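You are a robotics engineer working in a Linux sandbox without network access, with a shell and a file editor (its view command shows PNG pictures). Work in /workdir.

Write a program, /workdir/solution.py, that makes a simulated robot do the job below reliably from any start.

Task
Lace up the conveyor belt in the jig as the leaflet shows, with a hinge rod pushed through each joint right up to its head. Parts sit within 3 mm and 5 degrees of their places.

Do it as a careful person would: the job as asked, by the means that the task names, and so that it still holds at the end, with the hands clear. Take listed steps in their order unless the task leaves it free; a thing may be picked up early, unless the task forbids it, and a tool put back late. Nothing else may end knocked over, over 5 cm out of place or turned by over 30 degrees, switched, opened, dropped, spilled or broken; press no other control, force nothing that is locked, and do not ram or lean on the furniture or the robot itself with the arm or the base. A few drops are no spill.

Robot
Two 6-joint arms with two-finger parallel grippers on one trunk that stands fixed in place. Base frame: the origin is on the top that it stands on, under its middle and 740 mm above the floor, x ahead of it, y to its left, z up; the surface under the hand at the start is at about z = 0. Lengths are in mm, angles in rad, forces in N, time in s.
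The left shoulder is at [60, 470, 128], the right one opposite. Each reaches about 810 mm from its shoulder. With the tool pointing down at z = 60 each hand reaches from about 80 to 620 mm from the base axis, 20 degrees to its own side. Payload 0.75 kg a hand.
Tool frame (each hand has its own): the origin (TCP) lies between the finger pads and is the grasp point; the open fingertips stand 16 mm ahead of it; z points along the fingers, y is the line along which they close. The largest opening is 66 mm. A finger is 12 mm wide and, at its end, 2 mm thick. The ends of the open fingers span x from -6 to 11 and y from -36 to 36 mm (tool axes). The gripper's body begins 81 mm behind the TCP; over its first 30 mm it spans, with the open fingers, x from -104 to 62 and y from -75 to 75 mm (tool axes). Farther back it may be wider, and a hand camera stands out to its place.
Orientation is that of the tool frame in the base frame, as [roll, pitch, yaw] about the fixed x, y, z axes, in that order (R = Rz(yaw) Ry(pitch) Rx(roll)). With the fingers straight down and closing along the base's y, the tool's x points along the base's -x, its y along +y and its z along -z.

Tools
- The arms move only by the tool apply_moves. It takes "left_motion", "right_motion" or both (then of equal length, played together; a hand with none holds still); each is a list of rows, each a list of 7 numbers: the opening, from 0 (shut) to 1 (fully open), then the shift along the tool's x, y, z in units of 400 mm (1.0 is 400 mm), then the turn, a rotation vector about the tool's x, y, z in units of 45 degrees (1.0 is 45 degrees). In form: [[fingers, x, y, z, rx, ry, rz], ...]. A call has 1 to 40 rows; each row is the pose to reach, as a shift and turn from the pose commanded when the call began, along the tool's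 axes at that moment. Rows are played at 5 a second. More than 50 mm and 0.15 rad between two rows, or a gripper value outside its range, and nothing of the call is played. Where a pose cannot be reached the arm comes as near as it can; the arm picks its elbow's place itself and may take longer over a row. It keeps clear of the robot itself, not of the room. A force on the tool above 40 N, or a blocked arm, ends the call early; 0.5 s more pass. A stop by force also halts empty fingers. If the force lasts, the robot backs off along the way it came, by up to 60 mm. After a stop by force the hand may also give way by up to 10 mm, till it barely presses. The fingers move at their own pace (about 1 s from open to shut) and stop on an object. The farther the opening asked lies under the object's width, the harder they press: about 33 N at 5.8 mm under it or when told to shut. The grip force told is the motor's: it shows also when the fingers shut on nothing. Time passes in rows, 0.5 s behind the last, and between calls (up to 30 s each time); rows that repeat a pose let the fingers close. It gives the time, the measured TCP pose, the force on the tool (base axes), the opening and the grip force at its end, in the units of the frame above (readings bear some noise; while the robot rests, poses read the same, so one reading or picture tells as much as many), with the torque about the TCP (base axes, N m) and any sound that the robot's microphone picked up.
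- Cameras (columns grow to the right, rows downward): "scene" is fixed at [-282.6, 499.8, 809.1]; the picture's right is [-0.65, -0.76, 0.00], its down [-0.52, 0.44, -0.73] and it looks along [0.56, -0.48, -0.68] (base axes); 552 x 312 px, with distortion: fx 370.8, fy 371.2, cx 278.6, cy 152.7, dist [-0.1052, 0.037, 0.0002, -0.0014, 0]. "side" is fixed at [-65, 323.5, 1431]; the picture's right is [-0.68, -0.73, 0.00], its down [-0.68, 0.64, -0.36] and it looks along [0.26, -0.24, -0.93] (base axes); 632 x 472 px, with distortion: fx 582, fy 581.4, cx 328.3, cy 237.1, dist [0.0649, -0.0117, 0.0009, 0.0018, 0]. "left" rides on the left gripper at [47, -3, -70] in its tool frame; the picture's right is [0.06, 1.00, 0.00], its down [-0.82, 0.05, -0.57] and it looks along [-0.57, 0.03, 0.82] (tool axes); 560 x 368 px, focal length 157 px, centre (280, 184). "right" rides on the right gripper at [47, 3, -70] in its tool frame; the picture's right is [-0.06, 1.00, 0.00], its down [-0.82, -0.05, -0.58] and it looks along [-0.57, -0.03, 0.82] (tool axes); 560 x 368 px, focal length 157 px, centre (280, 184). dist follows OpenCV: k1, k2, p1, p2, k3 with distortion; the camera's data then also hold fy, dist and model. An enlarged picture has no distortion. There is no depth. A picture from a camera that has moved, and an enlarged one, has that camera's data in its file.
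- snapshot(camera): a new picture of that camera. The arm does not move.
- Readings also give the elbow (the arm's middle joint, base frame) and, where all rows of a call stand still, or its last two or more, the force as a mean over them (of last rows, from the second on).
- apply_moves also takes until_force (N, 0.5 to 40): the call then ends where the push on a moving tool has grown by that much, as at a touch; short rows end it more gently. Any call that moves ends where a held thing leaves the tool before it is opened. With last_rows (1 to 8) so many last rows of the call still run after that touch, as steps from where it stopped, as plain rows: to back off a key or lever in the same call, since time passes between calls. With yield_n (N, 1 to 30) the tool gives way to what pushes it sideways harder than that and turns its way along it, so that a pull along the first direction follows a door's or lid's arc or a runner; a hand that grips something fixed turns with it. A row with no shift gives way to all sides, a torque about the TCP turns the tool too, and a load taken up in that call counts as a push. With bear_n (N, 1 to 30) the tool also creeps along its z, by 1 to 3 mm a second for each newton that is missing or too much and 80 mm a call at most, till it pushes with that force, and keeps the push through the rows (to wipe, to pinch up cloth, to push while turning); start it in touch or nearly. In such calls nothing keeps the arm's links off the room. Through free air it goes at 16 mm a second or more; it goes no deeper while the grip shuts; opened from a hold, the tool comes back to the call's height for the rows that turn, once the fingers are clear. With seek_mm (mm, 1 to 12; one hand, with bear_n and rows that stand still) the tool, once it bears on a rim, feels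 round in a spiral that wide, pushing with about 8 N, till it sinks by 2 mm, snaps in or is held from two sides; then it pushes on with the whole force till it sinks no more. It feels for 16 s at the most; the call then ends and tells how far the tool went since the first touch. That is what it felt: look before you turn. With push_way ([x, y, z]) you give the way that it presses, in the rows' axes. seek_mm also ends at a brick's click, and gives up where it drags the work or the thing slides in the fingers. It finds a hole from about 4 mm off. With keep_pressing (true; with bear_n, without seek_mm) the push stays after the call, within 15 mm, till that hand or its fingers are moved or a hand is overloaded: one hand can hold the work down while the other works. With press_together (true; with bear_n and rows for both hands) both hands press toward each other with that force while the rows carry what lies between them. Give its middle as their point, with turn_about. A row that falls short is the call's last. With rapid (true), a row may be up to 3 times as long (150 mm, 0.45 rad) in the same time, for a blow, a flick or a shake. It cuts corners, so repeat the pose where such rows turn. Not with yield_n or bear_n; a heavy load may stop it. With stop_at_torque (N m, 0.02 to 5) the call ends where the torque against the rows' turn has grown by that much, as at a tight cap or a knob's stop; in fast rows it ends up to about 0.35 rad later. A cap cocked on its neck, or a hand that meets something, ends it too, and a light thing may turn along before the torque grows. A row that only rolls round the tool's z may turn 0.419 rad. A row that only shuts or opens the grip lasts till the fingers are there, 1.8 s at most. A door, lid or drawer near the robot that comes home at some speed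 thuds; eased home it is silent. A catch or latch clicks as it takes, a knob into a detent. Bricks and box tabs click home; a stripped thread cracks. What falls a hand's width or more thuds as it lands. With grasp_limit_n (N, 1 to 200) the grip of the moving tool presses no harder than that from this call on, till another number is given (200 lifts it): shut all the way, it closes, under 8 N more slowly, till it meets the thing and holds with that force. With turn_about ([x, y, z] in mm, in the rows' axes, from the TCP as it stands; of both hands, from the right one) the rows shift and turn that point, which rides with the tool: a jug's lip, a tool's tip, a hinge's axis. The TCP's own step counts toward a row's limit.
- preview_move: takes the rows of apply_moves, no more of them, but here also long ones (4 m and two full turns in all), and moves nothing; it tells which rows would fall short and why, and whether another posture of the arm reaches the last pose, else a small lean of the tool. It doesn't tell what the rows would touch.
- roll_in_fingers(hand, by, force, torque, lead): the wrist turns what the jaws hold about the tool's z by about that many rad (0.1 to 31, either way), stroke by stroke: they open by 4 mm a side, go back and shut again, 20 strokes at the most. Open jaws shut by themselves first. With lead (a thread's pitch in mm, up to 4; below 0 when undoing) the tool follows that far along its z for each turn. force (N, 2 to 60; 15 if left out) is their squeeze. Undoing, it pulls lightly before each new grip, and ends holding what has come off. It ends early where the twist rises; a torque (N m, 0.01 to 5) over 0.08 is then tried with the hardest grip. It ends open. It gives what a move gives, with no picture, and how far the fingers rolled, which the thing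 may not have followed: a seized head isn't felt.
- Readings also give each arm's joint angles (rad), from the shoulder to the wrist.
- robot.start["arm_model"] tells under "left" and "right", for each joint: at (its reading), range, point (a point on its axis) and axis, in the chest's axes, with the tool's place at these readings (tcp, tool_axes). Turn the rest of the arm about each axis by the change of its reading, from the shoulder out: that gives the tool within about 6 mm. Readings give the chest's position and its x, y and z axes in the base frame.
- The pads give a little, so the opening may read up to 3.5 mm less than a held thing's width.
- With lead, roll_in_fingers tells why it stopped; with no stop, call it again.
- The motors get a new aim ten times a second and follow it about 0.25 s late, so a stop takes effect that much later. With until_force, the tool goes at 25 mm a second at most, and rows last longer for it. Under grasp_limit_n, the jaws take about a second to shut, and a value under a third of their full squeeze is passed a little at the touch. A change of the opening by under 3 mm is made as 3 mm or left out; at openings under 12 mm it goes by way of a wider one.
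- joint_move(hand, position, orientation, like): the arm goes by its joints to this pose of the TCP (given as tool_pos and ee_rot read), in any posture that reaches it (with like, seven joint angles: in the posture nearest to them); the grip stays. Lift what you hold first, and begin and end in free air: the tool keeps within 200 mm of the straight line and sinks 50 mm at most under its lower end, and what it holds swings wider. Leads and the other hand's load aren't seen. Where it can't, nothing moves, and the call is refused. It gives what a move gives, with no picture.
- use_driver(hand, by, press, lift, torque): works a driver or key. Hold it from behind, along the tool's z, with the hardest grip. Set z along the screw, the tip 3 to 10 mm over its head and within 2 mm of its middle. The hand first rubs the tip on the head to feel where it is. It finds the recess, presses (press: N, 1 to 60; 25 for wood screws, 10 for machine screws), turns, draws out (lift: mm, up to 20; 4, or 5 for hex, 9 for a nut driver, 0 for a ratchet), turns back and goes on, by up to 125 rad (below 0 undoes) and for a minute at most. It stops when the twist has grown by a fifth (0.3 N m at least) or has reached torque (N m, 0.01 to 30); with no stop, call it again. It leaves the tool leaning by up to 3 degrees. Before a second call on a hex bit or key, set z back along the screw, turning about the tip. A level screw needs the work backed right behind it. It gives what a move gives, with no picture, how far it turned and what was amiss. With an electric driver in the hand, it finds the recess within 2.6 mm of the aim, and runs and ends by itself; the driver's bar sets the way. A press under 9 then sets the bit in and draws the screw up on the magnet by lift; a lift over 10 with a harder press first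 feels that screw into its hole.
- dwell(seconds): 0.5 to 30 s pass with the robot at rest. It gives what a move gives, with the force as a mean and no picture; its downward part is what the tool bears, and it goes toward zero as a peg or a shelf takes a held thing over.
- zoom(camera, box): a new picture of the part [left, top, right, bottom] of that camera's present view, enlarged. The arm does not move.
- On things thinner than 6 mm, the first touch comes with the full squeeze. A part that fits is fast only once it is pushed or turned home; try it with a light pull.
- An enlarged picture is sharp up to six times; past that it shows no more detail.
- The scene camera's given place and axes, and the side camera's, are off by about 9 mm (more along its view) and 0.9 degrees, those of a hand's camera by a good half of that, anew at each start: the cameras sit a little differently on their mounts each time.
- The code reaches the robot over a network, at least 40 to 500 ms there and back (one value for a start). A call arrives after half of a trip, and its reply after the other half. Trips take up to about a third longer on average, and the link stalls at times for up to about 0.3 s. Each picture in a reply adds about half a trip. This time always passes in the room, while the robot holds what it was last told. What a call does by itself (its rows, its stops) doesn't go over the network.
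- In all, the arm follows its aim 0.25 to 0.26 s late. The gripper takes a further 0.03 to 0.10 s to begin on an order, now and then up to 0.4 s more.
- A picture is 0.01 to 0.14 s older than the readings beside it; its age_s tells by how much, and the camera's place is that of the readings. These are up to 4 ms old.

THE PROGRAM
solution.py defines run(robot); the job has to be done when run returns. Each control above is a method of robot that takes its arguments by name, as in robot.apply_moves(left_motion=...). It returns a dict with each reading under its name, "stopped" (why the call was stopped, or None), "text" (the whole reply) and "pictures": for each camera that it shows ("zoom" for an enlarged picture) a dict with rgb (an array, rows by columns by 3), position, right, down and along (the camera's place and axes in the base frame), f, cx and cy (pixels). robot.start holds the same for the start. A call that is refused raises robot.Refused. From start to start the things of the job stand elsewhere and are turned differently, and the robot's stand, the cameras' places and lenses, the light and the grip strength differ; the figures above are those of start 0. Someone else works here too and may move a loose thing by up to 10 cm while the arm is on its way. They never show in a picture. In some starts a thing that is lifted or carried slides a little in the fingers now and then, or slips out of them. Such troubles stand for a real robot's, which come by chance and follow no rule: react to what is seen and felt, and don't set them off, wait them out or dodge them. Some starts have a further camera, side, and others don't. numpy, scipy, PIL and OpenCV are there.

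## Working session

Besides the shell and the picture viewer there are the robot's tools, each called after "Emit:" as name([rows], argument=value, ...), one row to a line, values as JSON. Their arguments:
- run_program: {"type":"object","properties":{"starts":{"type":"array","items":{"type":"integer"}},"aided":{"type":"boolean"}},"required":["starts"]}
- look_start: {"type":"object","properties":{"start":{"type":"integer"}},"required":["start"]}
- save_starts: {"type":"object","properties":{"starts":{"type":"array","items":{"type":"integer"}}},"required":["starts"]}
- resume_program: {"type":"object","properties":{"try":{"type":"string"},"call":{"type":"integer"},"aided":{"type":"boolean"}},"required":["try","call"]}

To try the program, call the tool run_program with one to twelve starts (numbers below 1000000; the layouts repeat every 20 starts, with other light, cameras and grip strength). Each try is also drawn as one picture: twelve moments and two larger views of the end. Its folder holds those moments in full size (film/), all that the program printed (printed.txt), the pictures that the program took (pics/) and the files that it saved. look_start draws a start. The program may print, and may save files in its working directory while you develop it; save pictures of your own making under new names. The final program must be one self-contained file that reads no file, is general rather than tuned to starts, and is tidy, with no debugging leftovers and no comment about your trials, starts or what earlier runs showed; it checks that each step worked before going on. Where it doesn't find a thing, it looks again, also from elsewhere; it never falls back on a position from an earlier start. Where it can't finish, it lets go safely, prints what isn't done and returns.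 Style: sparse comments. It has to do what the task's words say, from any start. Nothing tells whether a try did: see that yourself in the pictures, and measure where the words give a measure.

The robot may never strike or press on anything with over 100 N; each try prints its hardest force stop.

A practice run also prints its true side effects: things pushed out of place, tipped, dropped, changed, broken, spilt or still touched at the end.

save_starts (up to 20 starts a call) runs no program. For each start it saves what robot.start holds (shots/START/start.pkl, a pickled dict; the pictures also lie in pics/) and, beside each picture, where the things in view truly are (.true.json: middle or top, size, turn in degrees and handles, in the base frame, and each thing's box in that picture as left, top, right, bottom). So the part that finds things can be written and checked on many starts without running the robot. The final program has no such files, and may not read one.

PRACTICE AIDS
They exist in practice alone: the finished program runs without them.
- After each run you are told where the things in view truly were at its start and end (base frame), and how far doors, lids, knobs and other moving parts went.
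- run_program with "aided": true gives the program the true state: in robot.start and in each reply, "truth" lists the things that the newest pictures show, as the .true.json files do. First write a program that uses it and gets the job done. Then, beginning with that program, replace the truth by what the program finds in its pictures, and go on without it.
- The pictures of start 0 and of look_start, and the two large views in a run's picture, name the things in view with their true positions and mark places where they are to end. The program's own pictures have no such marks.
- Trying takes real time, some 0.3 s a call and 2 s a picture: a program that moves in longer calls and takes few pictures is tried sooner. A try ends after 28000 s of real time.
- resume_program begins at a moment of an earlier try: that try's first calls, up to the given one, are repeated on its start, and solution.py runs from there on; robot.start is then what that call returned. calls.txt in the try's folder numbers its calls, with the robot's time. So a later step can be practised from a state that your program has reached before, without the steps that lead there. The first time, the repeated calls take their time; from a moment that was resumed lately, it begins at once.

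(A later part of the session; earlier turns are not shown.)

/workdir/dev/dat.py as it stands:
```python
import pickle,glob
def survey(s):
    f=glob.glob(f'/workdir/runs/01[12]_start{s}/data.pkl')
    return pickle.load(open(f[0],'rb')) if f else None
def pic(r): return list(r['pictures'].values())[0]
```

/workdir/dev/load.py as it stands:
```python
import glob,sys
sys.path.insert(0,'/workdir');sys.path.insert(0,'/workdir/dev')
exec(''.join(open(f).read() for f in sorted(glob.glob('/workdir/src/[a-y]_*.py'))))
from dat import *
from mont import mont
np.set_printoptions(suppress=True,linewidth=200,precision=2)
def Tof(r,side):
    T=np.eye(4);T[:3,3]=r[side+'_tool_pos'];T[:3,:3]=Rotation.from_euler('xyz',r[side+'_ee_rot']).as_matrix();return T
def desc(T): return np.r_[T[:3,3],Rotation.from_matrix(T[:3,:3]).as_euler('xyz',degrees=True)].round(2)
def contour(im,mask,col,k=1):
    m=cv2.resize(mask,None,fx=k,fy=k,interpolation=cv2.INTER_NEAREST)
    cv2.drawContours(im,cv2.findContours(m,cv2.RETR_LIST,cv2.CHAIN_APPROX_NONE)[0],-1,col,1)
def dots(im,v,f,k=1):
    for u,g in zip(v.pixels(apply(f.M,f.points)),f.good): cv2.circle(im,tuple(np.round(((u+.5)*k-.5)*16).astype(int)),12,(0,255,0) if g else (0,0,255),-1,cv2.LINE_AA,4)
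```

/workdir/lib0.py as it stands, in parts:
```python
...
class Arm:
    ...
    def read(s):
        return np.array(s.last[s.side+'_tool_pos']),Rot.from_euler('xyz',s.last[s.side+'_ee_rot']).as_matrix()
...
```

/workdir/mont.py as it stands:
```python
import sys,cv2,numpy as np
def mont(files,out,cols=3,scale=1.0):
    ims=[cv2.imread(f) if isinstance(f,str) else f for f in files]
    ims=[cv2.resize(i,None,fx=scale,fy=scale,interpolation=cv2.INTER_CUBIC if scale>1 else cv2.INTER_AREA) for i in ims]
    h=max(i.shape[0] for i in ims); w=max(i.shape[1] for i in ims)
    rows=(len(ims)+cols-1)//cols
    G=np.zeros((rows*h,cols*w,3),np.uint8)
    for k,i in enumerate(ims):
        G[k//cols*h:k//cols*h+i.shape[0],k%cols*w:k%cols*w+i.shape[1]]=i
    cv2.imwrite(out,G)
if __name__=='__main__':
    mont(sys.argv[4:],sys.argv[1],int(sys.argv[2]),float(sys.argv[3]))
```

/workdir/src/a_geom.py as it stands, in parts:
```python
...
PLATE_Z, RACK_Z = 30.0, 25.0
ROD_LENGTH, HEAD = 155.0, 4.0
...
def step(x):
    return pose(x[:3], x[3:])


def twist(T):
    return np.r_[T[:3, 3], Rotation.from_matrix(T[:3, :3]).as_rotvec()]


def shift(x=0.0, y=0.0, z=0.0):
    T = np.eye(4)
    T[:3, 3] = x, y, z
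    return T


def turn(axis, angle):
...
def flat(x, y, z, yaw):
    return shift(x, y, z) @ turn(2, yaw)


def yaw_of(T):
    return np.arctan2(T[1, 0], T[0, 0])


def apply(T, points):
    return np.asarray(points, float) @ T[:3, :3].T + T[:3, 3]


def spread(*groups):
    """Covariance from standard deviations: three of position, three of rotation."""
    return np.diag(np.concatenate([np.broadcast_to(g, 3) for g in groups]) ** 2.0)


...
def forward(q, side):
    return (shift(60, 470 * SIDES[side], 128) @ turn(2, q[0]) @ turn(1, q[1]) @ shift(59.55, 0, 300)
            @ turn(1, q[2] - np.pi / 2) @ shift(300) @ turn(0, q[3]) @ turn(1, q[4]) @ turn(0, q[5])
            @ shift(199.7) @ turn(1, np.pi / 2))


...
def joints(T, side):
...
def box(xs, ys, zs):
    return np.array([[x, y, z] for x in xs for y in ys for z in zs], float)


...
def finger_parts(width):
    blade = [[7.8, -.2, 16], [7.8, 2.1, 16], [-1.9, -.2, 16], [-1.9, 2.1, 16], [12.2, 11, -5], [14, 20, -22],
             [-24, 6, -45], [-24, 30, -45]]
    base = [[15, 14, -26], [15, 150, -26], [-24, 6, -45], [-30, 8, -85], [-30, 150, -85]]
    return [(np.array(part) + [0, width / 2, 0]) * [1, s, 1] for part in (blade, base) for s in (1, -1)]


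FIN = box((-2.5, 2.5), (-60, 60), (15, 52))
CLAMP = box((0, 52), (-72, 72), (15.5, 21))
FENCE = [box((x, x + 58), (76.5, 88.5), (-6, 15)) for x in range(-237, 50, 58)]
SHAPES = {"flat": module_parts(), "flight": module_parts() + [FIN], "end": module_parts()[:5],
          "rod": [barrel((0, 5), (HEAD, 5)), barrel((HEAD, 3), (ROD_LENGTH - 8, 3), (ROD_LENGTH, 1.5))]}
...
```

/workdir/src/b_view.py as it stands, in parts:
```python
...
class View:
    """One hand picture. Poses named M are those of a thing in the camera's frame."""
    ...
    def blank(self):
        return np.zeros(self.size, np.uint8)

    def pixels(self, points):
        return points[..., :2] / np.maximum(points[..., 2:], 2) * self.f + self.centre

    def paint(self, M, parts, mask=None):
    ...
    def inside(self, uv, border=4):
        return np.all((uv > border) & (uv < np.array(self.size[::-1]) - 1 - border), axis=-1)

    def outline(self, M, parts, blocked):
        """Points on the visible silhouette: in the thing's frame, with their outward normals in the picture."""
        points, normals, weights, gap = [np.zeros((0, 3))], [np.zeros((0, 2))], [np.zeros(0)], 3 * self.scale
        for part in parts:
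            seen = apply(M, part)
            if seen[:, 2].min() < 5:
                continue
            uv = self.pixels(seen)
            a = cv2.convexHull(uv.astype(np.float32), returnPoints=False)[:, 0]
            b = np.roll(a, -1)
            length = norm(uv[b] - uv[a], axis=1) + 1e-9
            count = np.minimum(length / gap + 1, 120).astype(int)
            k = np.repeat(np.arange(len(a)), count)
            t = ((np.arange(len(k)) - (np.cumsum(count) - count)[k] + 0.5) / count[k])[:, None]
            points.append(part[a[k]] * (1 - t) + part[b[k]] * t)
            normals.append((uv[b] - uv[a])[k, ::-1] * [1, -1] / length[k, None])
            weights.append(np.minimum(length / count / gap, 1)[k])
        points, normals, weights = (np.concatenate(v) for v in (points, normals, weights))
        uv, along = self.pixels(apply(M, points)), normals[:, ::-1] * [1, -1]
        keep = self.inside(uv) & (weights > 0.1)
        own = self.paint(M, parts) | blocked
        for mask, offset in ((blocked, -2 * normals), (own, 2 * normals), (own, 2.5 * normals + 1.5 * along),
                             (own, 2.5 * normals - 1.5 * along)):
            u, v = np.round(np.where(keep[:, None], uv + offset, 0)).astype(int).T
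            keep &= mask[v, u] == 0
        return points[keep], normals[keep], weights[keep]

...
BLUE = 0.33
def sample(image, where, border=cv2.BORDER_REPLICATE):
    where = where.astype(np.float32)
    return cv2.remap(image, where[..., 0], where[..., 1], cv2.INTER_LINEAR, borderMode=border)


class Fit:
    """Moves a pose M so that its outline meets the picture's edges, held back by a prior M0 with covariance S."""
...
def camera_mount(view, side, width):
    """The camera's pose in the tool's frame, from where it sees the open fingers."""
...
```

View /workdir/pics/a.png

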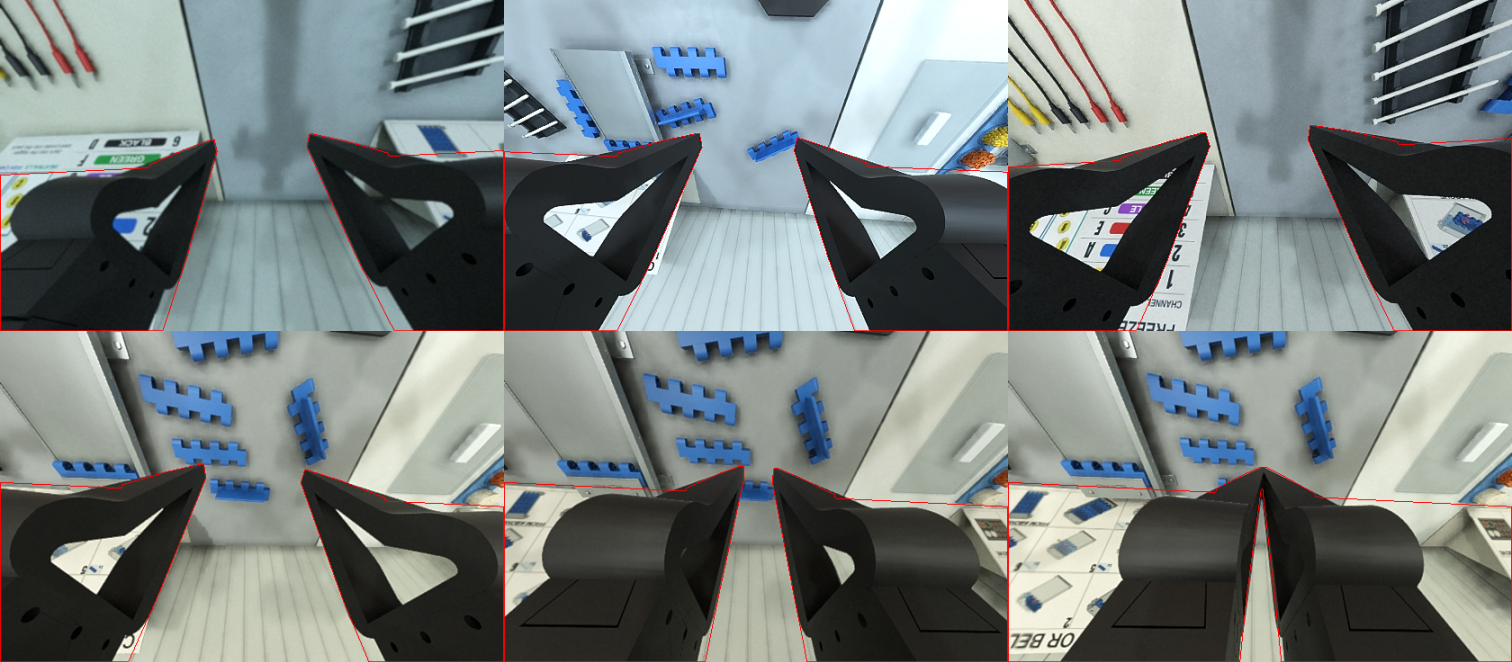

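```bash
cd /workdir; cat > src/c_map.py <<'E'


# ---------------------------------------------------------------- the map

LYING = spread((40, 40, 0.3), (0.003, 0.003, 0.2))
JOINT_OFFSET = np.array([.025, .04, .04, .06, .06, .05])
JOINT_DRIFT = np.array([.005, .009, .009, .010, .010, .010])


class Thing:
    def __init__(self, kind, block):
        self.kind, self.block, self.base = kind, block, np.eye(4)
        self.slot, self.fin, self.seen = None, 0.0, None

    @property
    def parts(self):
        return SHAPES[self.kind]

    @property
    def colour(self):
        return "white" if self.kind == "rod" else "blue"


class Map:
    """A Kalman filter over the things' poses and the errors of the arms' joint readings."""

    def __init__(self):
        self.x, self.P = np.zeros(0), np.zeros((0, 0))
        self.things, self.jig = [], None

    def block(self, variances):
        n = len(self.x)
        self.x, self.P = np.r_[self.x, np.zeros(len(variances))], np.pad(self.P, (0, len(variances)))
        self.P[n:, n:] = np.diag(variances)
        return np.arange(n, len(self.x))

    def put(self, thing, T, S):
        b = thing.block
        thing.base, self.x[b], self.P[b], self.P[:, b] = T, 0, 0, 0
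        self.P[np.ix_(b, b)] = S

    def loosen(self, thing, S):
        self.P[np.ix_(thing.block, thing.block)] += S

    def drift(self, block, travel):
        keep = np.exp(-0.02 - travel / 1.5)
        self.x[block] *= keep
        self.P[block] *= keep
        self.P[:, block] *= keep
        self.P[block, block] += JOINT_DRIFT ** 2 * (1 - keep ** 2)

    def pose(self, thing):
        return thing.base @ step(self.x[thing.block])

    def camera(self, view):
        return view.arm.tool(view.q) @ view.arm.mount

    def relative(self, view, thing):
        return inv(self.camera(view)) @ self.pose(thing)

    def linearise(self, view, thing):
        M, H = self.relative(view, thing), np.zeros((6, len(self.x)))
        back = inv(M)
        for i in np.r_[view.arm.offset, thing.block]:
            self.x[i] += 1e-5
            H[:, i] = twist(back @ self.relative(view, thing)) / 1e-5
            self.x[i] -= 1e-5
        H[:, view.arm.wander] = H[:, view.arm.offset]
        return M, H

    def blocked(self, view, thing, T):
        """What may hide the outline of a thing at T, or has its colour."""
        mask, eye = view.hidden.copy(), inv(self.camera(view))
        for other in self.things:
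            if other is not thing and other.kind != "rod":
                view.paint(eye @ self.pose(other), other.parts, mask)
        if thing.kind == "end":
            view.paint(eye @ T, [CLAMP] + FENCE, mask)
        elif self.jig:
            view.paint(eye @ self.pose(self.jig), [CLAMP] + FENCE + PLATE * bool(T[2, 3] < PLATE_Z - 3), mask)
        return cv2.dilate(mask, np.ones((3, 3)))

    def measure(self, view, thing, start=None):
        M, H = self.linearise(view, thing)
        view.floor = spread(0.1 + 0.001 * norm(M[:3, 3]), 0.003)
        S = H @ self.P @ H.T + view.floor
        blocked = self.blocked(view, thing, self.pose(thing))
        reach = np.clip(2.5 * np.sqrt(np.trace(S[:3, :3])) * view.f[0] / norm(M[:3, 3]) / np.sqrt(view.scale), 5, 10)
        reaches = (5, 4, 3, 2) if start is not None else (reach, reach, 4, 3, 2)
        return Fit(view, lambda M: view.outline(M, thing.parts, blocked), thing.colour, M, S, start, reaches)

    def fuse(self, view, thing, fit):
        soften = inv(np.eye(6) + fit.A @ view.floor)
        A, g, x0 = soften @ fit.A, soften @ fit.g, self.x.copy()
        for _ in range(3):
            M, H = self.linearise(view, thing)
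            gain = self.P @ H.T @ inv(np.eye(6) + A @ H @ self.P @ H.T)
            self.x = x0 + gain @ (g - A @ (twist(inv(fit.M) @ M) + H @ (x0 - self.x)))
        self.P -= gain @ A @ H @ self.P
        self.P = (self.P + self.P.T) / 2
        thing.seen = view
        if thing.kind in ("flat", "flight") and thing.slot is None:
            self.tell_kind(view, thing, fit.M)

    def tell_kind(self, view, thing, M):
        body = cv2.dilate(view.paint(M, SHAPES["flat"]), np.ones((4, 4))) | self.blocked(view, thing, self.pose(thing))
        fin = (view.paint(M, [FIN]) > 0) & (body == 0)
        thing.fin += np.clip(np.sum(np.where(view.blue[fin] > BLUE, 1, -1)) / view.scale ** 2, -100, 100)
        if abs(thing.fin) > 10:
            thing.kind = "flight" if thing.fin > 0 else "flat"

    def exposed(self, view, thing, M=None):
        """The share of a thing's points that lie in the picture and not behind the fingers."""
        points = apply(self.relative(view, thing) if M is None else M, np.vstack(thing.parts))
        uv = view.pixels(points)
        u, v = uv[view.inside(uv) & (points[:, 2] > 5)].astype(int).T
        return np.sum(view.hidden[v, u] == 0) / len(points)

    def track(self, view, thing):
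        if self.exposed(view, thing) < 0.25 or norm(self.relative(view, thing)[:3, 3]) > 520:
            return False
        fit = self.measure(view, thing)
        if not (fit.share > 0.75 and fit.surprise < 5):
            start = self.match(view, thing, self.pose(thing), 22, np.radians([-6, -3, 0, 3, 6]))[1]
            fit = self.measure(view, thing, inv(self.camera(view)) @ start)
        if fit.share > 0.65 and fit.count > 15 and fit.surprise < 6:
            self.fuse(view, thing, fit)
        return thing.seen is view

    def match(self, view, thing, T, radius, turns):
        """Template search over places near T, in the picture as laid flat on the plane of the thing."""
        C, cell = self.camera(view), 1.0 if thing.kind == "rod" else 2.0
        middle = apply(T, np.vstack(thing.parts).min(0) / 2 + np.vstack(thing.parts).max(0) / 2)
        half, margin, z = int(105 / cell), int(radius / cell), T[2, 3] + (0 if thing.kind == "rod" else 8)
        where = view.ground(inv(C), middle, half + margin, cell, z)
        if thing.kind == "rod":
            evidence = np.clip(ridges(sample(view.light, where)) / 20 - 0.5, -0.5, 1)
        else:
            evidence = np.clip((sample(view.blue, where) - BLUE) * 12, -1, 1)
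        taken = view.hidden if thing.kind == "end" else self.blocked(view, thing, T)
        evidence *= sample(1 - taken.astype(np.float32), where, cv2.BORDER_CONSTANT)
        best = (-1.0, T)
        for angle in turns:
            turned = shift(*middle) @ turn(2, angle) @ shift(*-middle) @ T
            shape = np.zeros((2 * half + 1, 2 * half + 1), np.float32)
            for part, value in [(p, 1) for p in thing.parts] + [(CLAMP, 0)] * (thing.kind == "end"):
                rays = apply(turned, part) - C[:3, 3]
                cast = C[:2, 3] + rays[:, :2] * (z - C[2, 3]) / np.minimum(rays[:, 2:], -1)
                corners = np.round(((cast - middle[:2]) / cell + half) * 16).astype(np.int32)
                cv2.fillConvexPoly(shape, cv2.convexHull(corners), value, shift=4)
            template = (1.5 * shape - 0.5 * cv2.dilate(shape, np.ones((9, 9)))) / max(shape.sum(), 1) ** 0.5
            _, score, _, (i, j) = cv2.minMaxLoc(cv2.matchTemplate(evidence, template, cv2.TM_CCORR))
            if score > best[0]:
                best = (score, shift((i - margin) * cell, (j - margin) * cell) @ turned)
        return best

    def adopt(self, view, kind, T, S=LYING):
        """Takes a thing at T into the map if the picture bears it out."""
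        thing = Thing(kind, self.block(np.zeros(6)))
        self.put(thing, T, S)
        fit = self.measure(view, thing, self.relative(view, thing))
        if fit.share < 0.75 or fit.count < 25 or fit.surprise > 5 or self.exposed(view, thing, fit.M) < 0.7:
            self.x, self.P = self.x[:-6], self.P[:-6, :-6]
            return None
        self.fuse(view, thing, fit)
        middle = [ROD_LENGTH / 2 * (kind == "rod"), 0, 0]
        self.things = [t for t in self.things if t.slot is not None or t.colour != thing.colour or t.seen is view
                       or norm(apply(self.pose(t), middle) - apply(self.pose(thing), middle)) > 40 - 22 * (kind == "rod")]
        self.things.append(thing)
        if kind == "end":
            self.jig, thing.slot = thing, 0
        return thing

    def floor_at(self, p):
        x, y, _ = apply(inv(self.pose(self.jig)), p) if self.jig else (np.inf, 0, 0)
        return PLATE_Z if -237 < x < 55 and -82 < y < 88 else 0.0

    def discover_modules(self, view):
        tried = view.blank()
        for _ in range(10):
            C, known = self.camera(view), view.hidden | tried
            for thing in self.things:
                if thing.kind != "rod" and (thing.seen is view or thing.slot is not None):
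                    view.paint(self.relative(view, thing), thing.parts, known)
            fresh = (view.blue > BLUE) & (cv2.dilate(known, np.ones((7, 7))) == 0)
            count, labels, stats, centres = cv2.connectedComponentsWithStats(fresh.astype(np.uint8))
            blobs = []
            for k in range(1, count):
                ray = C[:3, :3] @ np.r_[(centres[k] - view.centre) / view.f, 1]
                depth = (10 - C[2, 3]) / min(ray[2], -1e-3)
                p = C[:3, 3] + depth * ray
                area = stats[k, cv2.CC_STAT_AREA] * (depth / view.f[0]) ** 2
                if area > 1000 and -ray[2] > 0.6 * norm(ray) and -100 < p[0] < 720 and abs(p[1]) < 600:
                    blobs.append((depth * norm(ray), k, p, area))
            if not blobs:
                return
            _, k, p, area = min(blobs)
            z, options = self.floor_at(p), []
            for kind in ("flat", "flight") + ("end",) * (self.jig is None):
                turns = np.radians(np.arange(-40, 41, 5) if kind == "end" else np.arange(0, 180, 6))
                T = flat(p[0], p[1], PLATE_Z if kind == "end" else z, 0)
                options.append((*self.match(view, Thing(kind, None), T, 50 if area < 12000 else 110, turns), kind))
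            options.sort(key=lambda o: -o[0])
            if not any(self.adopt(view, kind, T) for _, T, kind in options[:2]):
                tried[labels == k] = 1

    def discover_rods(self, view, z):
        C, half = self.camera(view), 300
        middle = C[:3, 3] + 0.25 * (C[2, 3] - z) * C[:3, 2] * [1, 1, 0]
        where = view.ground(inv(C), middle, half, 1.0, z)
        known = view.hidden.copy()
        for thing in self.things:
            if thing.kind == "rod" and thing.seen is view:
                view.paint(self.relative(view, thing), thing.parts, known)
        free = sample(1 - cv2.dilate(known, np.ones((5, 5))).astype(np.float32), where, cv2.BORDER_CONSTANT)
        evidence = np.clip(ridges(sample(view.light, where)) / 25, 0, 1) * free
        score, angles = np.zeros_like(evidence), np.zeros_like(evidence)
        for angle in np.arange(0, 180, 2.0):
            warp, size = cv2.getRotationMatrix2D((half, half), angle, 1), evidence.shape
            level = cv2.warpAffine(evidence, warp, size)
            line = cv2.blur(level, (155, 3), borderType=cv2.BORDER_CONSTANT)
            longer = cv2.blur(level, (195, 3), borderType=cv2.BORDER_CONSTANT)
            line -= 0.6 * (195 * longer - 155 * line) / 40 + (np.roll(line, 9, 0) + np.roll(line, -9, 0)) / 2
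            line = cv2.warpAffine(line, warp, size, flags=cv2.INTER_LINEAR | cv2.WARP_INVERSE_MAP)
            angles[line > score], score = angle, np.maximum(score, line)
        found = []
        for _ in range(8):
            _, best, _, (i, j) = cv2.minMaxLoc(score)
            if best < 0.5:
                break
            angle = np.radians(angles[j, i])
            found.append(inv(C) @ flat(middle[0] + i - half, middle[1] + j - half, z, angle))
            reach = 110 * np.array([np.cos(angle), np.sin(angle)])
            cv2.line(score, *(tuple(int(c) for c in (i, j) + s * reach) for s in (1, -1)), 0, 20)
        for M in found:
            T = self.camera(view) @ M
            T = flat(*(self.camera(view)[:2, 3] + (T[:2, 3] - self.camera(view)[:2, 3])
                       * (z - self.camera(view)[2, 3]) / (T[2, 3] - self.camera(view)[2, 3])), z, yaw_of(T))
            ends = [view.head_width(inv(self.camera(view)) @ T @ turn(2, a) @ shift(-ROD_LENGTH / 2)) for a in (0, np.pi)]
            if abs(ends[0] - ends[1]) > 0.25:
                self.adopt(view, "rod", T @ turn(2, np.pi * np.argmax(ends)) @ shift(-ROD_LENGTH / 2), ROD_LYING)


ROD_LYING = spread((30, 30, 0.3), (0.001, 0.004, 0.1))


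def ridges(light):
    light = cv2.blur(light, (3, 3))
    return cv2.morphologyEx(light, cv2.MORPH_TOPHAT, cv2.getStructuringElement(cv2.MORPH_ELLIPSE, (15, 15)))
E
python - <<'E'
import re
p='/workdir/src/b_view.py';s=open(p).read()
s=s.replace('''    def outline(self, M''','''    def ground(self, M, middle, half, cell, z):
        """Pixels of a square grid on a level plane; M is the base frame in the camera's."""
        y, x = np.mgrid[-half:half + 1, -half:half + 1] * cell
        points = apply(M, np.dstack([x + middle[0], y + middle[1], np.full(x.shape, z)]))
        return np.where(points[..., 2:] > 5, self.pixels(points), -10)

    def head_width(self, M):
        """How much a rod at M stands out beside its shaft's width, where its head should be."""
        x, y = np.mgrid[-10:16, -9:9.1:0.5]
        patch = sample(self.light, self.pixels(apply(M, np.dstack([x, y, 0 * x]))))
        patch -= (patch[:, :3].mean(1, keepdims=True) + patch[:, -3:].mean(1, keepdims=True)) / 2
        width = ndimage.uniform_filter1d(np.maximum(patch, 0).sum(1), 3)
        return width.max() / max(np.median(width[-6:]), 1)

    def outline(self, M''')
open(p,'w').write(s)
p='/workdir/src/a_geom.py';s=open(p).read()
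s=s.replace('''SHAPES = {''','''PLATE = [box((x, x + 58), (-82, 80), (-6, 1.5)) for x in range(-237, 50, 58)]
SHAPES = {''')
open(p,'w').write(s)
E
cat > dev/u2.py <<'E'
from load import *
import time
def camT(p):
    T=np.eye(4);T[:3,:3]=Rotation.from_matrix(np.array([p['right'],p['down'],p['along']]).T).as_matrix();T[:3,3]=p['position'];return T
class FA:
    def __init__(s,m,side,st,z):
        s.m,s.side=m,side;s.offset=m.block(JOINT_OFFSET**2);s.wander=m.block(JOINT_DRIFT**2)
        s.nom=inv(Tof(st,side))@camT(st['pictures'][side]);s.mount=camera_mount(View(z,2.54),side,66)[0];s.q=joints(Tof(st,side),side)
    def tool(s,q): return forward(q+s.m.x[s.offset]+s.m.x[s.wander],s.side)@np.eye(4)
    def view(s,p):
        v=View(p);v.arm=s;v.q=joints(camT(p)@inv(s.nom),s.side);s.m.drift(s.wander,norm(v.q-s.q));s.q=v.q
        v.hidden=cv2.dilate(v.paint(inv(s.mount),finger_parts(66)),np.ones((3,3)));return v
def play(s,draw=False):
    th,o=survey(s);m=Map();A={side:FA(m,side,o[0][1],pic(o[k][1])) for side,k in (('left',1),('right',2))};ims=[];log=[]
    for tag,r in o:
        if tag not in('survey','rack'): continue
        side=list(r['pictures'])[0];v=A[side].view(pic(r));t=time.time();tr=''
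        for x in sorted(m.things,key=lambda x:norm(m.relative(v,x)[:3,3])): tr+='+' if m.track(v,x) else '-' if m.exposed(v,x)>.6 else '.'
        n=len(m.things);m.discover_modules(v)
        if side=='right': m.discover_rods(v,RACK_Z)
        log.append(f'{tr}/{len(m.things)-n}')
        if draw:
            im=pic(r)['rgb'][...,::-1].copy()
            for x in m.things: contour(im,v.paint(m.relative(v,x),x.parts),(0,255,0) if x.seen is v else (0,0,255))
            ims.append(im)
    err=[]
    for x in m.things:
        if x.kind=='end': continue
        p=apply(m.pose(x),[77.5*(x.kind=='rod'),0,0]);t=min(th,key=lambda t:norm(p[:2]-t['centre'][:2])+100*(('rod' in t['name'] and 'rack' not in t['name'])!=(x.kind=='rod')))
        err.append(f"{x.kind[:3]}{'' if x.kind in t['name'] else '!'}{norm(p[:2]-t['centre'][:2]):.0f}"+('!' if x.kind=='rod' and m.pose(x)[1,0]<0 else ''))
    print(s,*log,'|',*err,'jig',desc(m.pose(m.jig))[[0,1,5]].round(0) if m.jig else None,flush=True)
    return m,ims
if __name__=='__main__':
    S=[int(a) for a in sys.argv[1:]] or [s for s in range(20) if s!=4];ims=[]
    for s in S: ims+=play(s,len(S)<4)[1]
    if ims: mont(ims,'/workdir/pics/a.png',4,.85)
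E
cd dev; time python u2.py
```

```text
0 /3 +++/2 ++.+./0 -----/2 ++-----/0 ++..--./0 ++..--./0 | fla!7 fla10 fla9 fla10 fli11 rod13! rod13 jig None
1 /4 +++./1 ...../1 ------/2 ++------/0 +++-----/1 ++++-----/1 | fla!3 fla2 fli2 fla1 fla2 rod3 rod2 rod4! rod1 jig [408.   6.  -0.]
2 /3 ++./2 ...../0 -----/2 ++-----/1 +++.----/0 +++.----/0 | fla!2 fla3 fla4 fli6 fla3 rod4 rod4 rod6! jig None
3 /3 +.+/1 ..../1 -----/0 -----/0 ---.-/2 +++--.-/1 | fla!6 fla5 fla!7 fla5 fla6 rod3 rod2 jig [356.  54.  -1.]
5 /4 ++.+/0 +.../2 ------/0 ------/0 ------/1 +------/2 | fla!11 fla9 fli11 fla10 fla7 rod16! rod12 rod12 jig [405.  -7.  -1.]
6 /2 ++/2 .+../1 +----/1 +++---/0 ++.---/0 ++----/1 | fla10 fli10 fla11 fla8 rod7 rod8 jig [462.  49.  -1.]
7 /4 ++.+/1 +.+../1 ------/1 +------/0 ++.----/1 ++------/1 | fla!4 fla5 fla5 fli6 fla5 rod5 rod5 rod5 jig [462.   3.   0.]
8 /3 +.+/2 ++.../0 -----/0 .+---/0 --.--/2 ++--.--/0 | fla8 fla!12 fla9 fli8 fla14 rod15 rod15 jig None
9 /3 ++./2 .+++./1 ------/1 ++---.-/0 +.-..../0 +.--.../1 | fla!6 fla3 fla4 fla2 fli4 rod1 rod1 jig [407. -48.  -0.]
10 /3 +++/1 +++./1 -----/1 .+----/0 +-----/0 +-----/1 | fla!10 fla!7 fla6 fla6 rod17! rod14 jig [306. -48.  -1.]
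11 /0 /1 ./0 -/2 ++-/2 ++++-/1 ++++--/0 | fla!10 rod6 rod6 rod21! rod14! rod8! jig None
12 /3 ++./1 ++../1 -----/1 .+----/1 +.-----/3 +++-------/1 | fla!5 fla8 fla8 fli9 rod9! rod233 rod3 rod10! rod3 rod4 jig [406. -56.   0.]
13 /4 ++../1 ...../0 -----/1 +-----/2 +++--.--/0 +++-.---/0 | fla!7 fla9 fli8 fla10 fla11 rod3 rod3 rod3 jig None
14 /3 ++./2 +..../0 -----/1 .-----/0 +-..-./0 +-..-./1 | fla!10 fla11 fla12 fla12 fli12 rod5 rod4 jig None
15 /4 ++.+/0 ++../1 -----/0 -----/0 ...../2 ++...../1 | fla!15 fla!16 fla15 fla15 fla15 rod4 rod4 rod4 jig None
16 /4 +.++/0 ++../0 ----/0 ----/0 ..../2 ++.-../0 | fla!9 fla10 fli15 fla12 rod6 rod6 jig None
17 /3 +.+/2 +.+../0 -----/1 +-.-.-/0 +-.-.-/1 +--.---/1 | fla!16 fla20 fli26 fla24 fla21 rod14 rod32! rod14 jig None
18 /4 +++-/0 +++./0 ----/2 +.+---/0 +.--../1 ++.---./3 | fla!3 fla4 fla3 fla4 rod6 rod199! rod6 rod203! rod6 rod6 jig None
19 /2 +./2 .+../1 -----/0 +----/2 +....../0 +...-.-/0 | fli11 fla11 fla10 fla!14 rod9 rod140! jig [409. -53.  -1.]
real	4m53.447s
user	4m38.043s
sys	0m28.589s
```

```bash
cd /workdir/dev; rm ../pics/a.png; python -m cProfile -s cumtime u2.py 11 13 | head -40 | cut -c1-150
```

```text
11 /0 /1 ./0 -/2 ++-/2 ++++-/1 ++++--/0 | fla!10 rod6 rod6 rod21! rod14! rod8! jig None
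13 /4 ++../1 ...../0 -----/1 +-----/2 +++--.--/0 +++-.---/0 | fla!7 fla9 fli8 fla10 fla11 rod3 rod3 rod3 jig None
         1959828 function calls (1941740 primitive calls) in 28.650 seconds

   Ordered by: cumulative time

   ncalls  tottime  percall  cumtime  percall filename:lineno(function)
    398/1    0.027    0.000   28.652   28.652 {built-in method builtins.exec}
        1    0.001    0.001   28.652   28.652 u2.py:1(<module>)
        2    0.006    0.003   27.601   13.801 u2.py:13(play)
       14    0.030    0.002   17.059    1.218 <string>:481(discover_modules)
       82    0.768    0.009   15.560    0.190 <string>:433(match)
     2084   13.566    0.007   13.566    0.007 {matchTemplate}
        8    1.980    0.248    8.384    1.048 <string>:510(discover_rods)
     1440    2.979    0.002    2.979    0.002 {warpAffine}
       57    0.005    0.000    2.510    0.044 __init__.py:1(<module>)
       82    0.006    0.000    2.335    0.028 <string>:386(measure)
       61    0.002    0.000    1.966    0.032 <string>:460(adopt)
       86    0.136    0.002    1.793    0.021 <string>:240(__init__)
     1449    1.725    0.001    1.725    0.001 {blur}
  255/159    0.000    0.000    1.472    0.009 {built-in method builtins.any}
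       75    0.000    0.000    1.471    0.020 <string>:507(<genexpr>)
       52    0.001    0.000    1.155    0.022 <string>:422(track)
      181    0.033    0.000    1.052    0.006 <string>:364(linearise)
    492/1    0.006    0.000    0.916    0.916 <frozen importlib._bootstrap>:1349(_find_and_load)
    491/1    0.004    0.000    0.916    0.916 <frozen importlib._bootstrap>:1304(_find_and_load_unlocked)
    471/1    0.003    0.000    0.916    0.916 <frozen importlib._bootstrap>:911(_load_unlocked)
    383/1    0.002    0.000    0.916    0.916 <frozen importlib._bootstrap_external>:1017(exec_module)
   1166/3    0.003    0.000    0.915    0.305 <frozen importlib._bootstrap>:480(_call_with_frames_removed)
        1    0.000    0.000    0.915    0.915 load.py:1(<module>)
  718/392    0.003    0.000    0.778    0.002 <frozen importlib._bootstrap>:1398(_handle_fromlist)
        4    0.004    0.001    0.749    0.187 u2.py:6(__init__)
     3410    0.209    0.000    0.746    0.000 <string>:36(twist)
       90    0.103    0.001    0.745    0.008 <string>:166(ground)
        4    0.140    0.035    0.704    0.176 <string>:290(camera_mount)
     9285    0.701    0.000    0.701    0.000 <string>:151(pixels)
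   465/36    0.001    0.000    0.691    0.019 {built-in method builtins.__import__}
      339    0.003    0.000    0.654    0.002 <string>:393(<lambda>)
      339    0.253    0.001    0.651    0.002 <string>:180(outline)
     2698    0.015    0.000    0.644    0.000 <string>:361(relative)
```

View /workdir/pics/a.png

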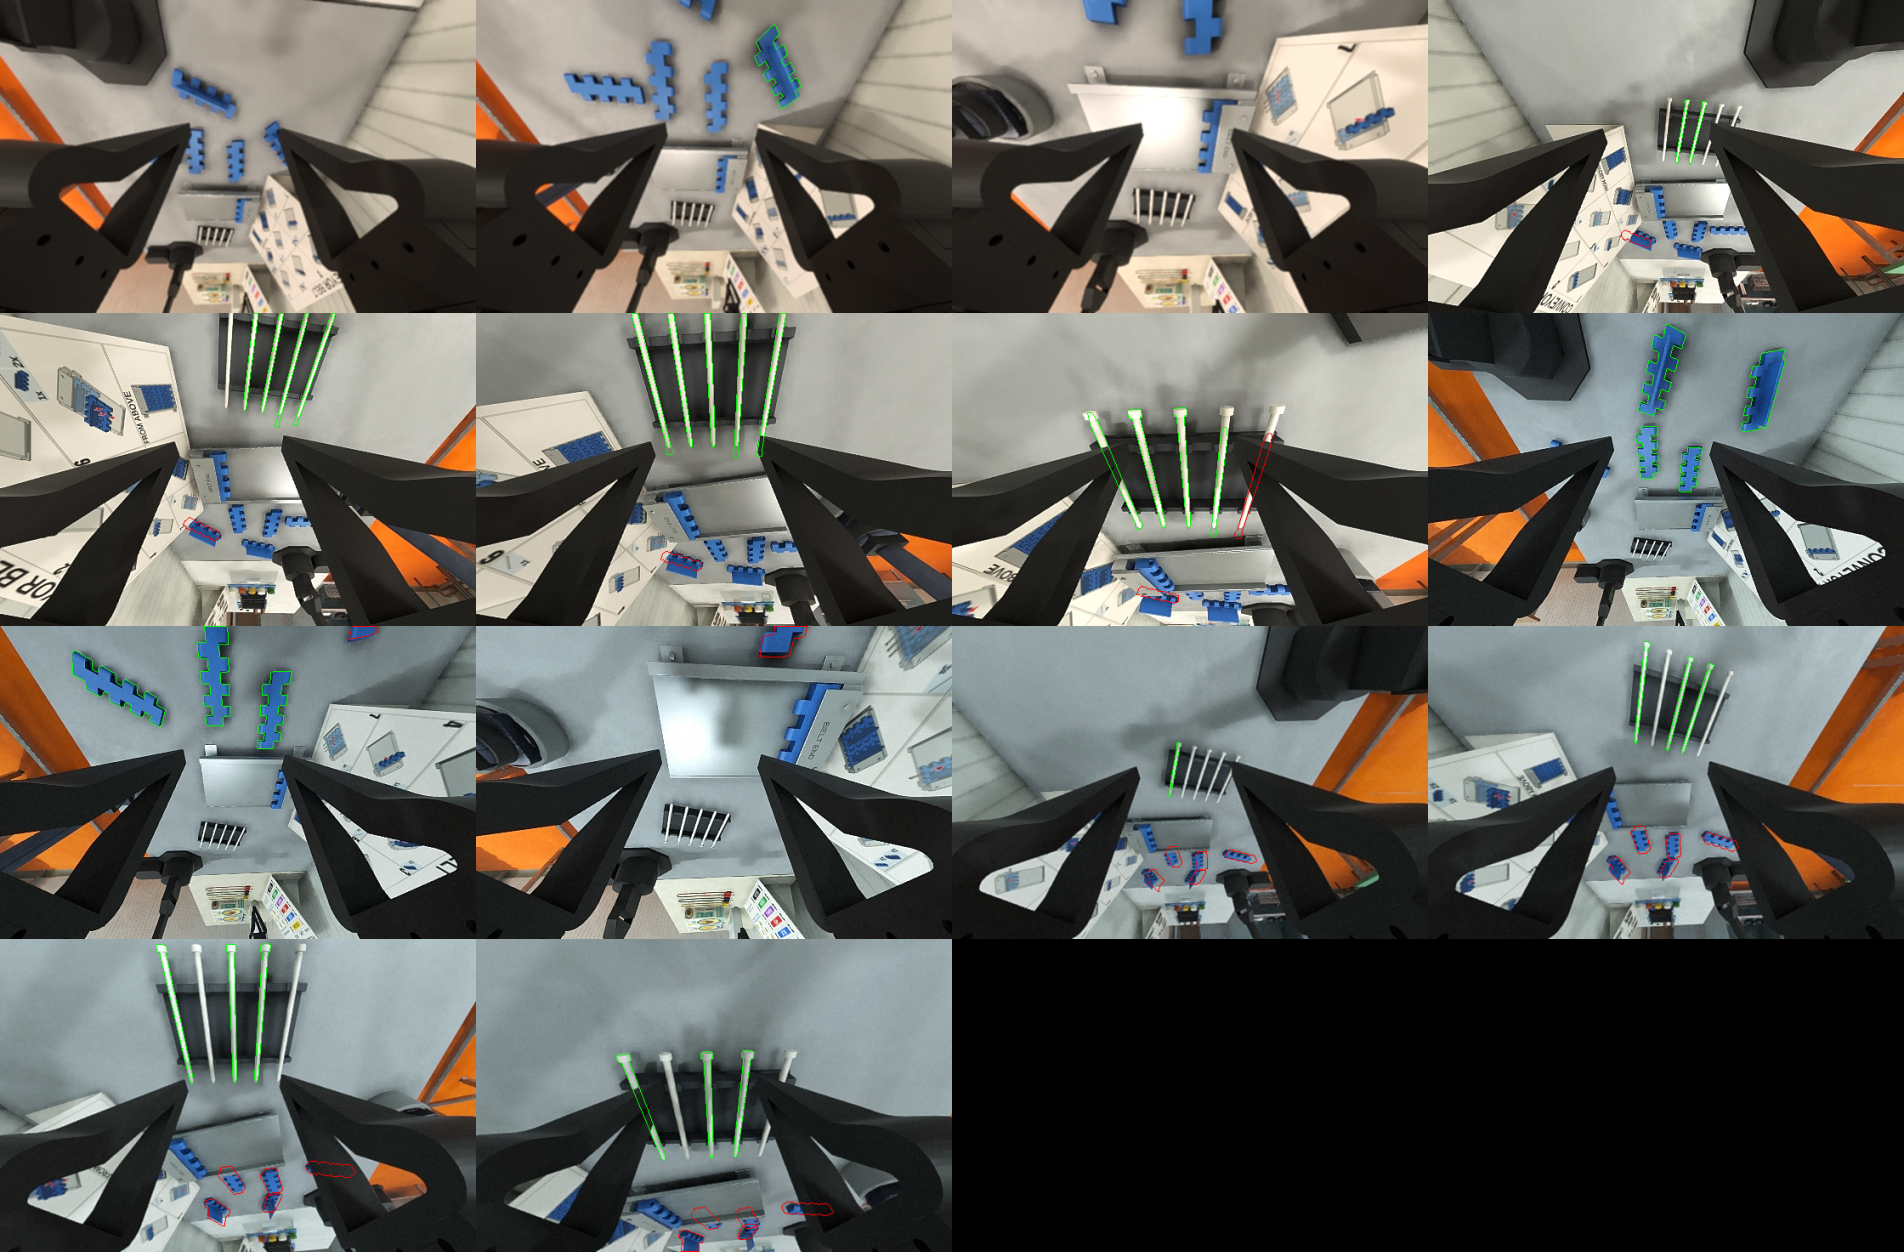

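```bash
cd /workdir/dev; cat > u3.py <<'E'
from load import *
for s in range(20):
    d=survey(s)
    if not d: continue
    o=d[1];row=[]
    for k in (4,8):
        I=pic(o[k][1])['rgb'].astype(np.float32);c=np.log((I[...,2]+10)/(I[...,0]+10));L=I.mean(2)
        g=np.median(c[:140,140:420]);b=c[(c>g+.45)&(L>45)]
        row+=[round(float(g),2),int(np.median(L[:140,140:420])),np.percentile(b-g,[25,50,90]).round(2),'|']
    I=pic(o[9][1])['rgb'][20:140,200:360].reshape(-1,3);L=I.mean(1)
    print(s,*row,I[L>np.percentile(L,95)].mean(0).round(),np.median(pic(o[10][1])['rgb'][20:100,200:360].reshape(-1,3),0))
ims=[]
for s in (6,11,13,17):
    p=pic(survey(s)[1][10][1])['rgb'][...,::-1];ims.append(cv2.resize(p[95:265,220:340].copy(),None,fx=4,fy=4,interpolation=cv2.INTER_CUBIC))
mont(ims,'../pics/a.png',4)
E
python u3.py
```

```text
0 0.2 190 [0.76 0.93 1.27] | 0.19 209 [0.77 0.92 1.26] | [254. 255. 255.] [207. 232. 251.]
1 -0.01 140 [0.81 0.95 1.24] | 0.03 140 [0.75 0.91 1.2 ] | [242. 250. 235.] [138. 149. 144.]
2 0.17 127 [0.79 0.95 1.3 ] | 0.09 139 [0.74 0.91 1.23] | [222. 226. 220.] [138. 148. 152.]
3 0.16 149 [0.83 0.95 1.14] | 0.21 160 [0.68 0.84 1.21] | [195. 216. 218.] [149. 177. 188.]
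5 0.11 140 [0.8  0.94 1.29] | 0.07 159 [0.69 0.87 1.23] | [248. 252. 248.] [151. 160. 162.]
6 0.2 168 [0.81 0.91 1.1 ] | 0.14 176 [0.75 0.93 1.21] | [217. 226. 226.] [164. 182. 191.]
7 0.09 143 [0.8  0.99 1.36] | 0.06 167 [0.75 0.9  1.19] | [230. 234. 225.] [167. 177. 176.]
8 0.13 183 [0.72 0.84 1.18] | 0.14 179 [0.75 0.91 1.31] | [251. 255. 255.] [182. 201. 210.]
9 0.05 165 [0.76 0.89 1.31] | -0.04 134 [0.77 0.89 1.1 ] | [209. 204. 191.] [145. 147. 140.]
10 0.13 147 [0.7  0.85 1.11] | 0.21 138 [0.73 0.92 1.2 ] | [188. 203. 210.] [136. 156. 171.]
11 -0.1 148 [0.74 0.82 1.12] | -0.05 161 [0.73 0.89 1.26] | [245. 239. 223.] [175. 176. 167.]
12 0.06 149 [0.77 0.88 1.22] | 0.05 185 [0.75 0.89 1.22] | [253. 255. 251.] [151. 160. 158.]
13 0.13 136 [0.8  0.9  1.11] | 0.11 158 [0.72 0.89 1.2 ] | [236. 245. 241.] [135. 149. 151.]
14 0.09 184 [0.73 0.86 1.32] | 0.07 179 [0.76 0.91 1.26] | [255. 255. 255.] [166. 174. 178.]
15 0.06 171 [0.63 0.79 1.21] | 0.06 180 [0.74 0.91 1.25] | [254. 255. 252.] [189. 199. 200.]
16 0.01 153 [0.74 0.9  1.25] | 0.12 156 [0.74 0.89 1.19] | [223. 237. 232.] [159. 178. 180.]
17 0.1 166 [0.76 0.93 1.15] | 0.12 154 [0.72 0.89 1.24] | [213. 220. 217.] [148. 162. 169.]
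18 0.09 145 [0.7  0.9  1.11] | 0.12 183 [0.75 0.93 1.26] | [254. 255. 255.] [174. 188. 195.]
19 0.08 179 [0.65 0.8  1.09] | 0.06 180 [0.75 0.92 1.28] | [255. 255. 255.] [204. 214. 218.]
```

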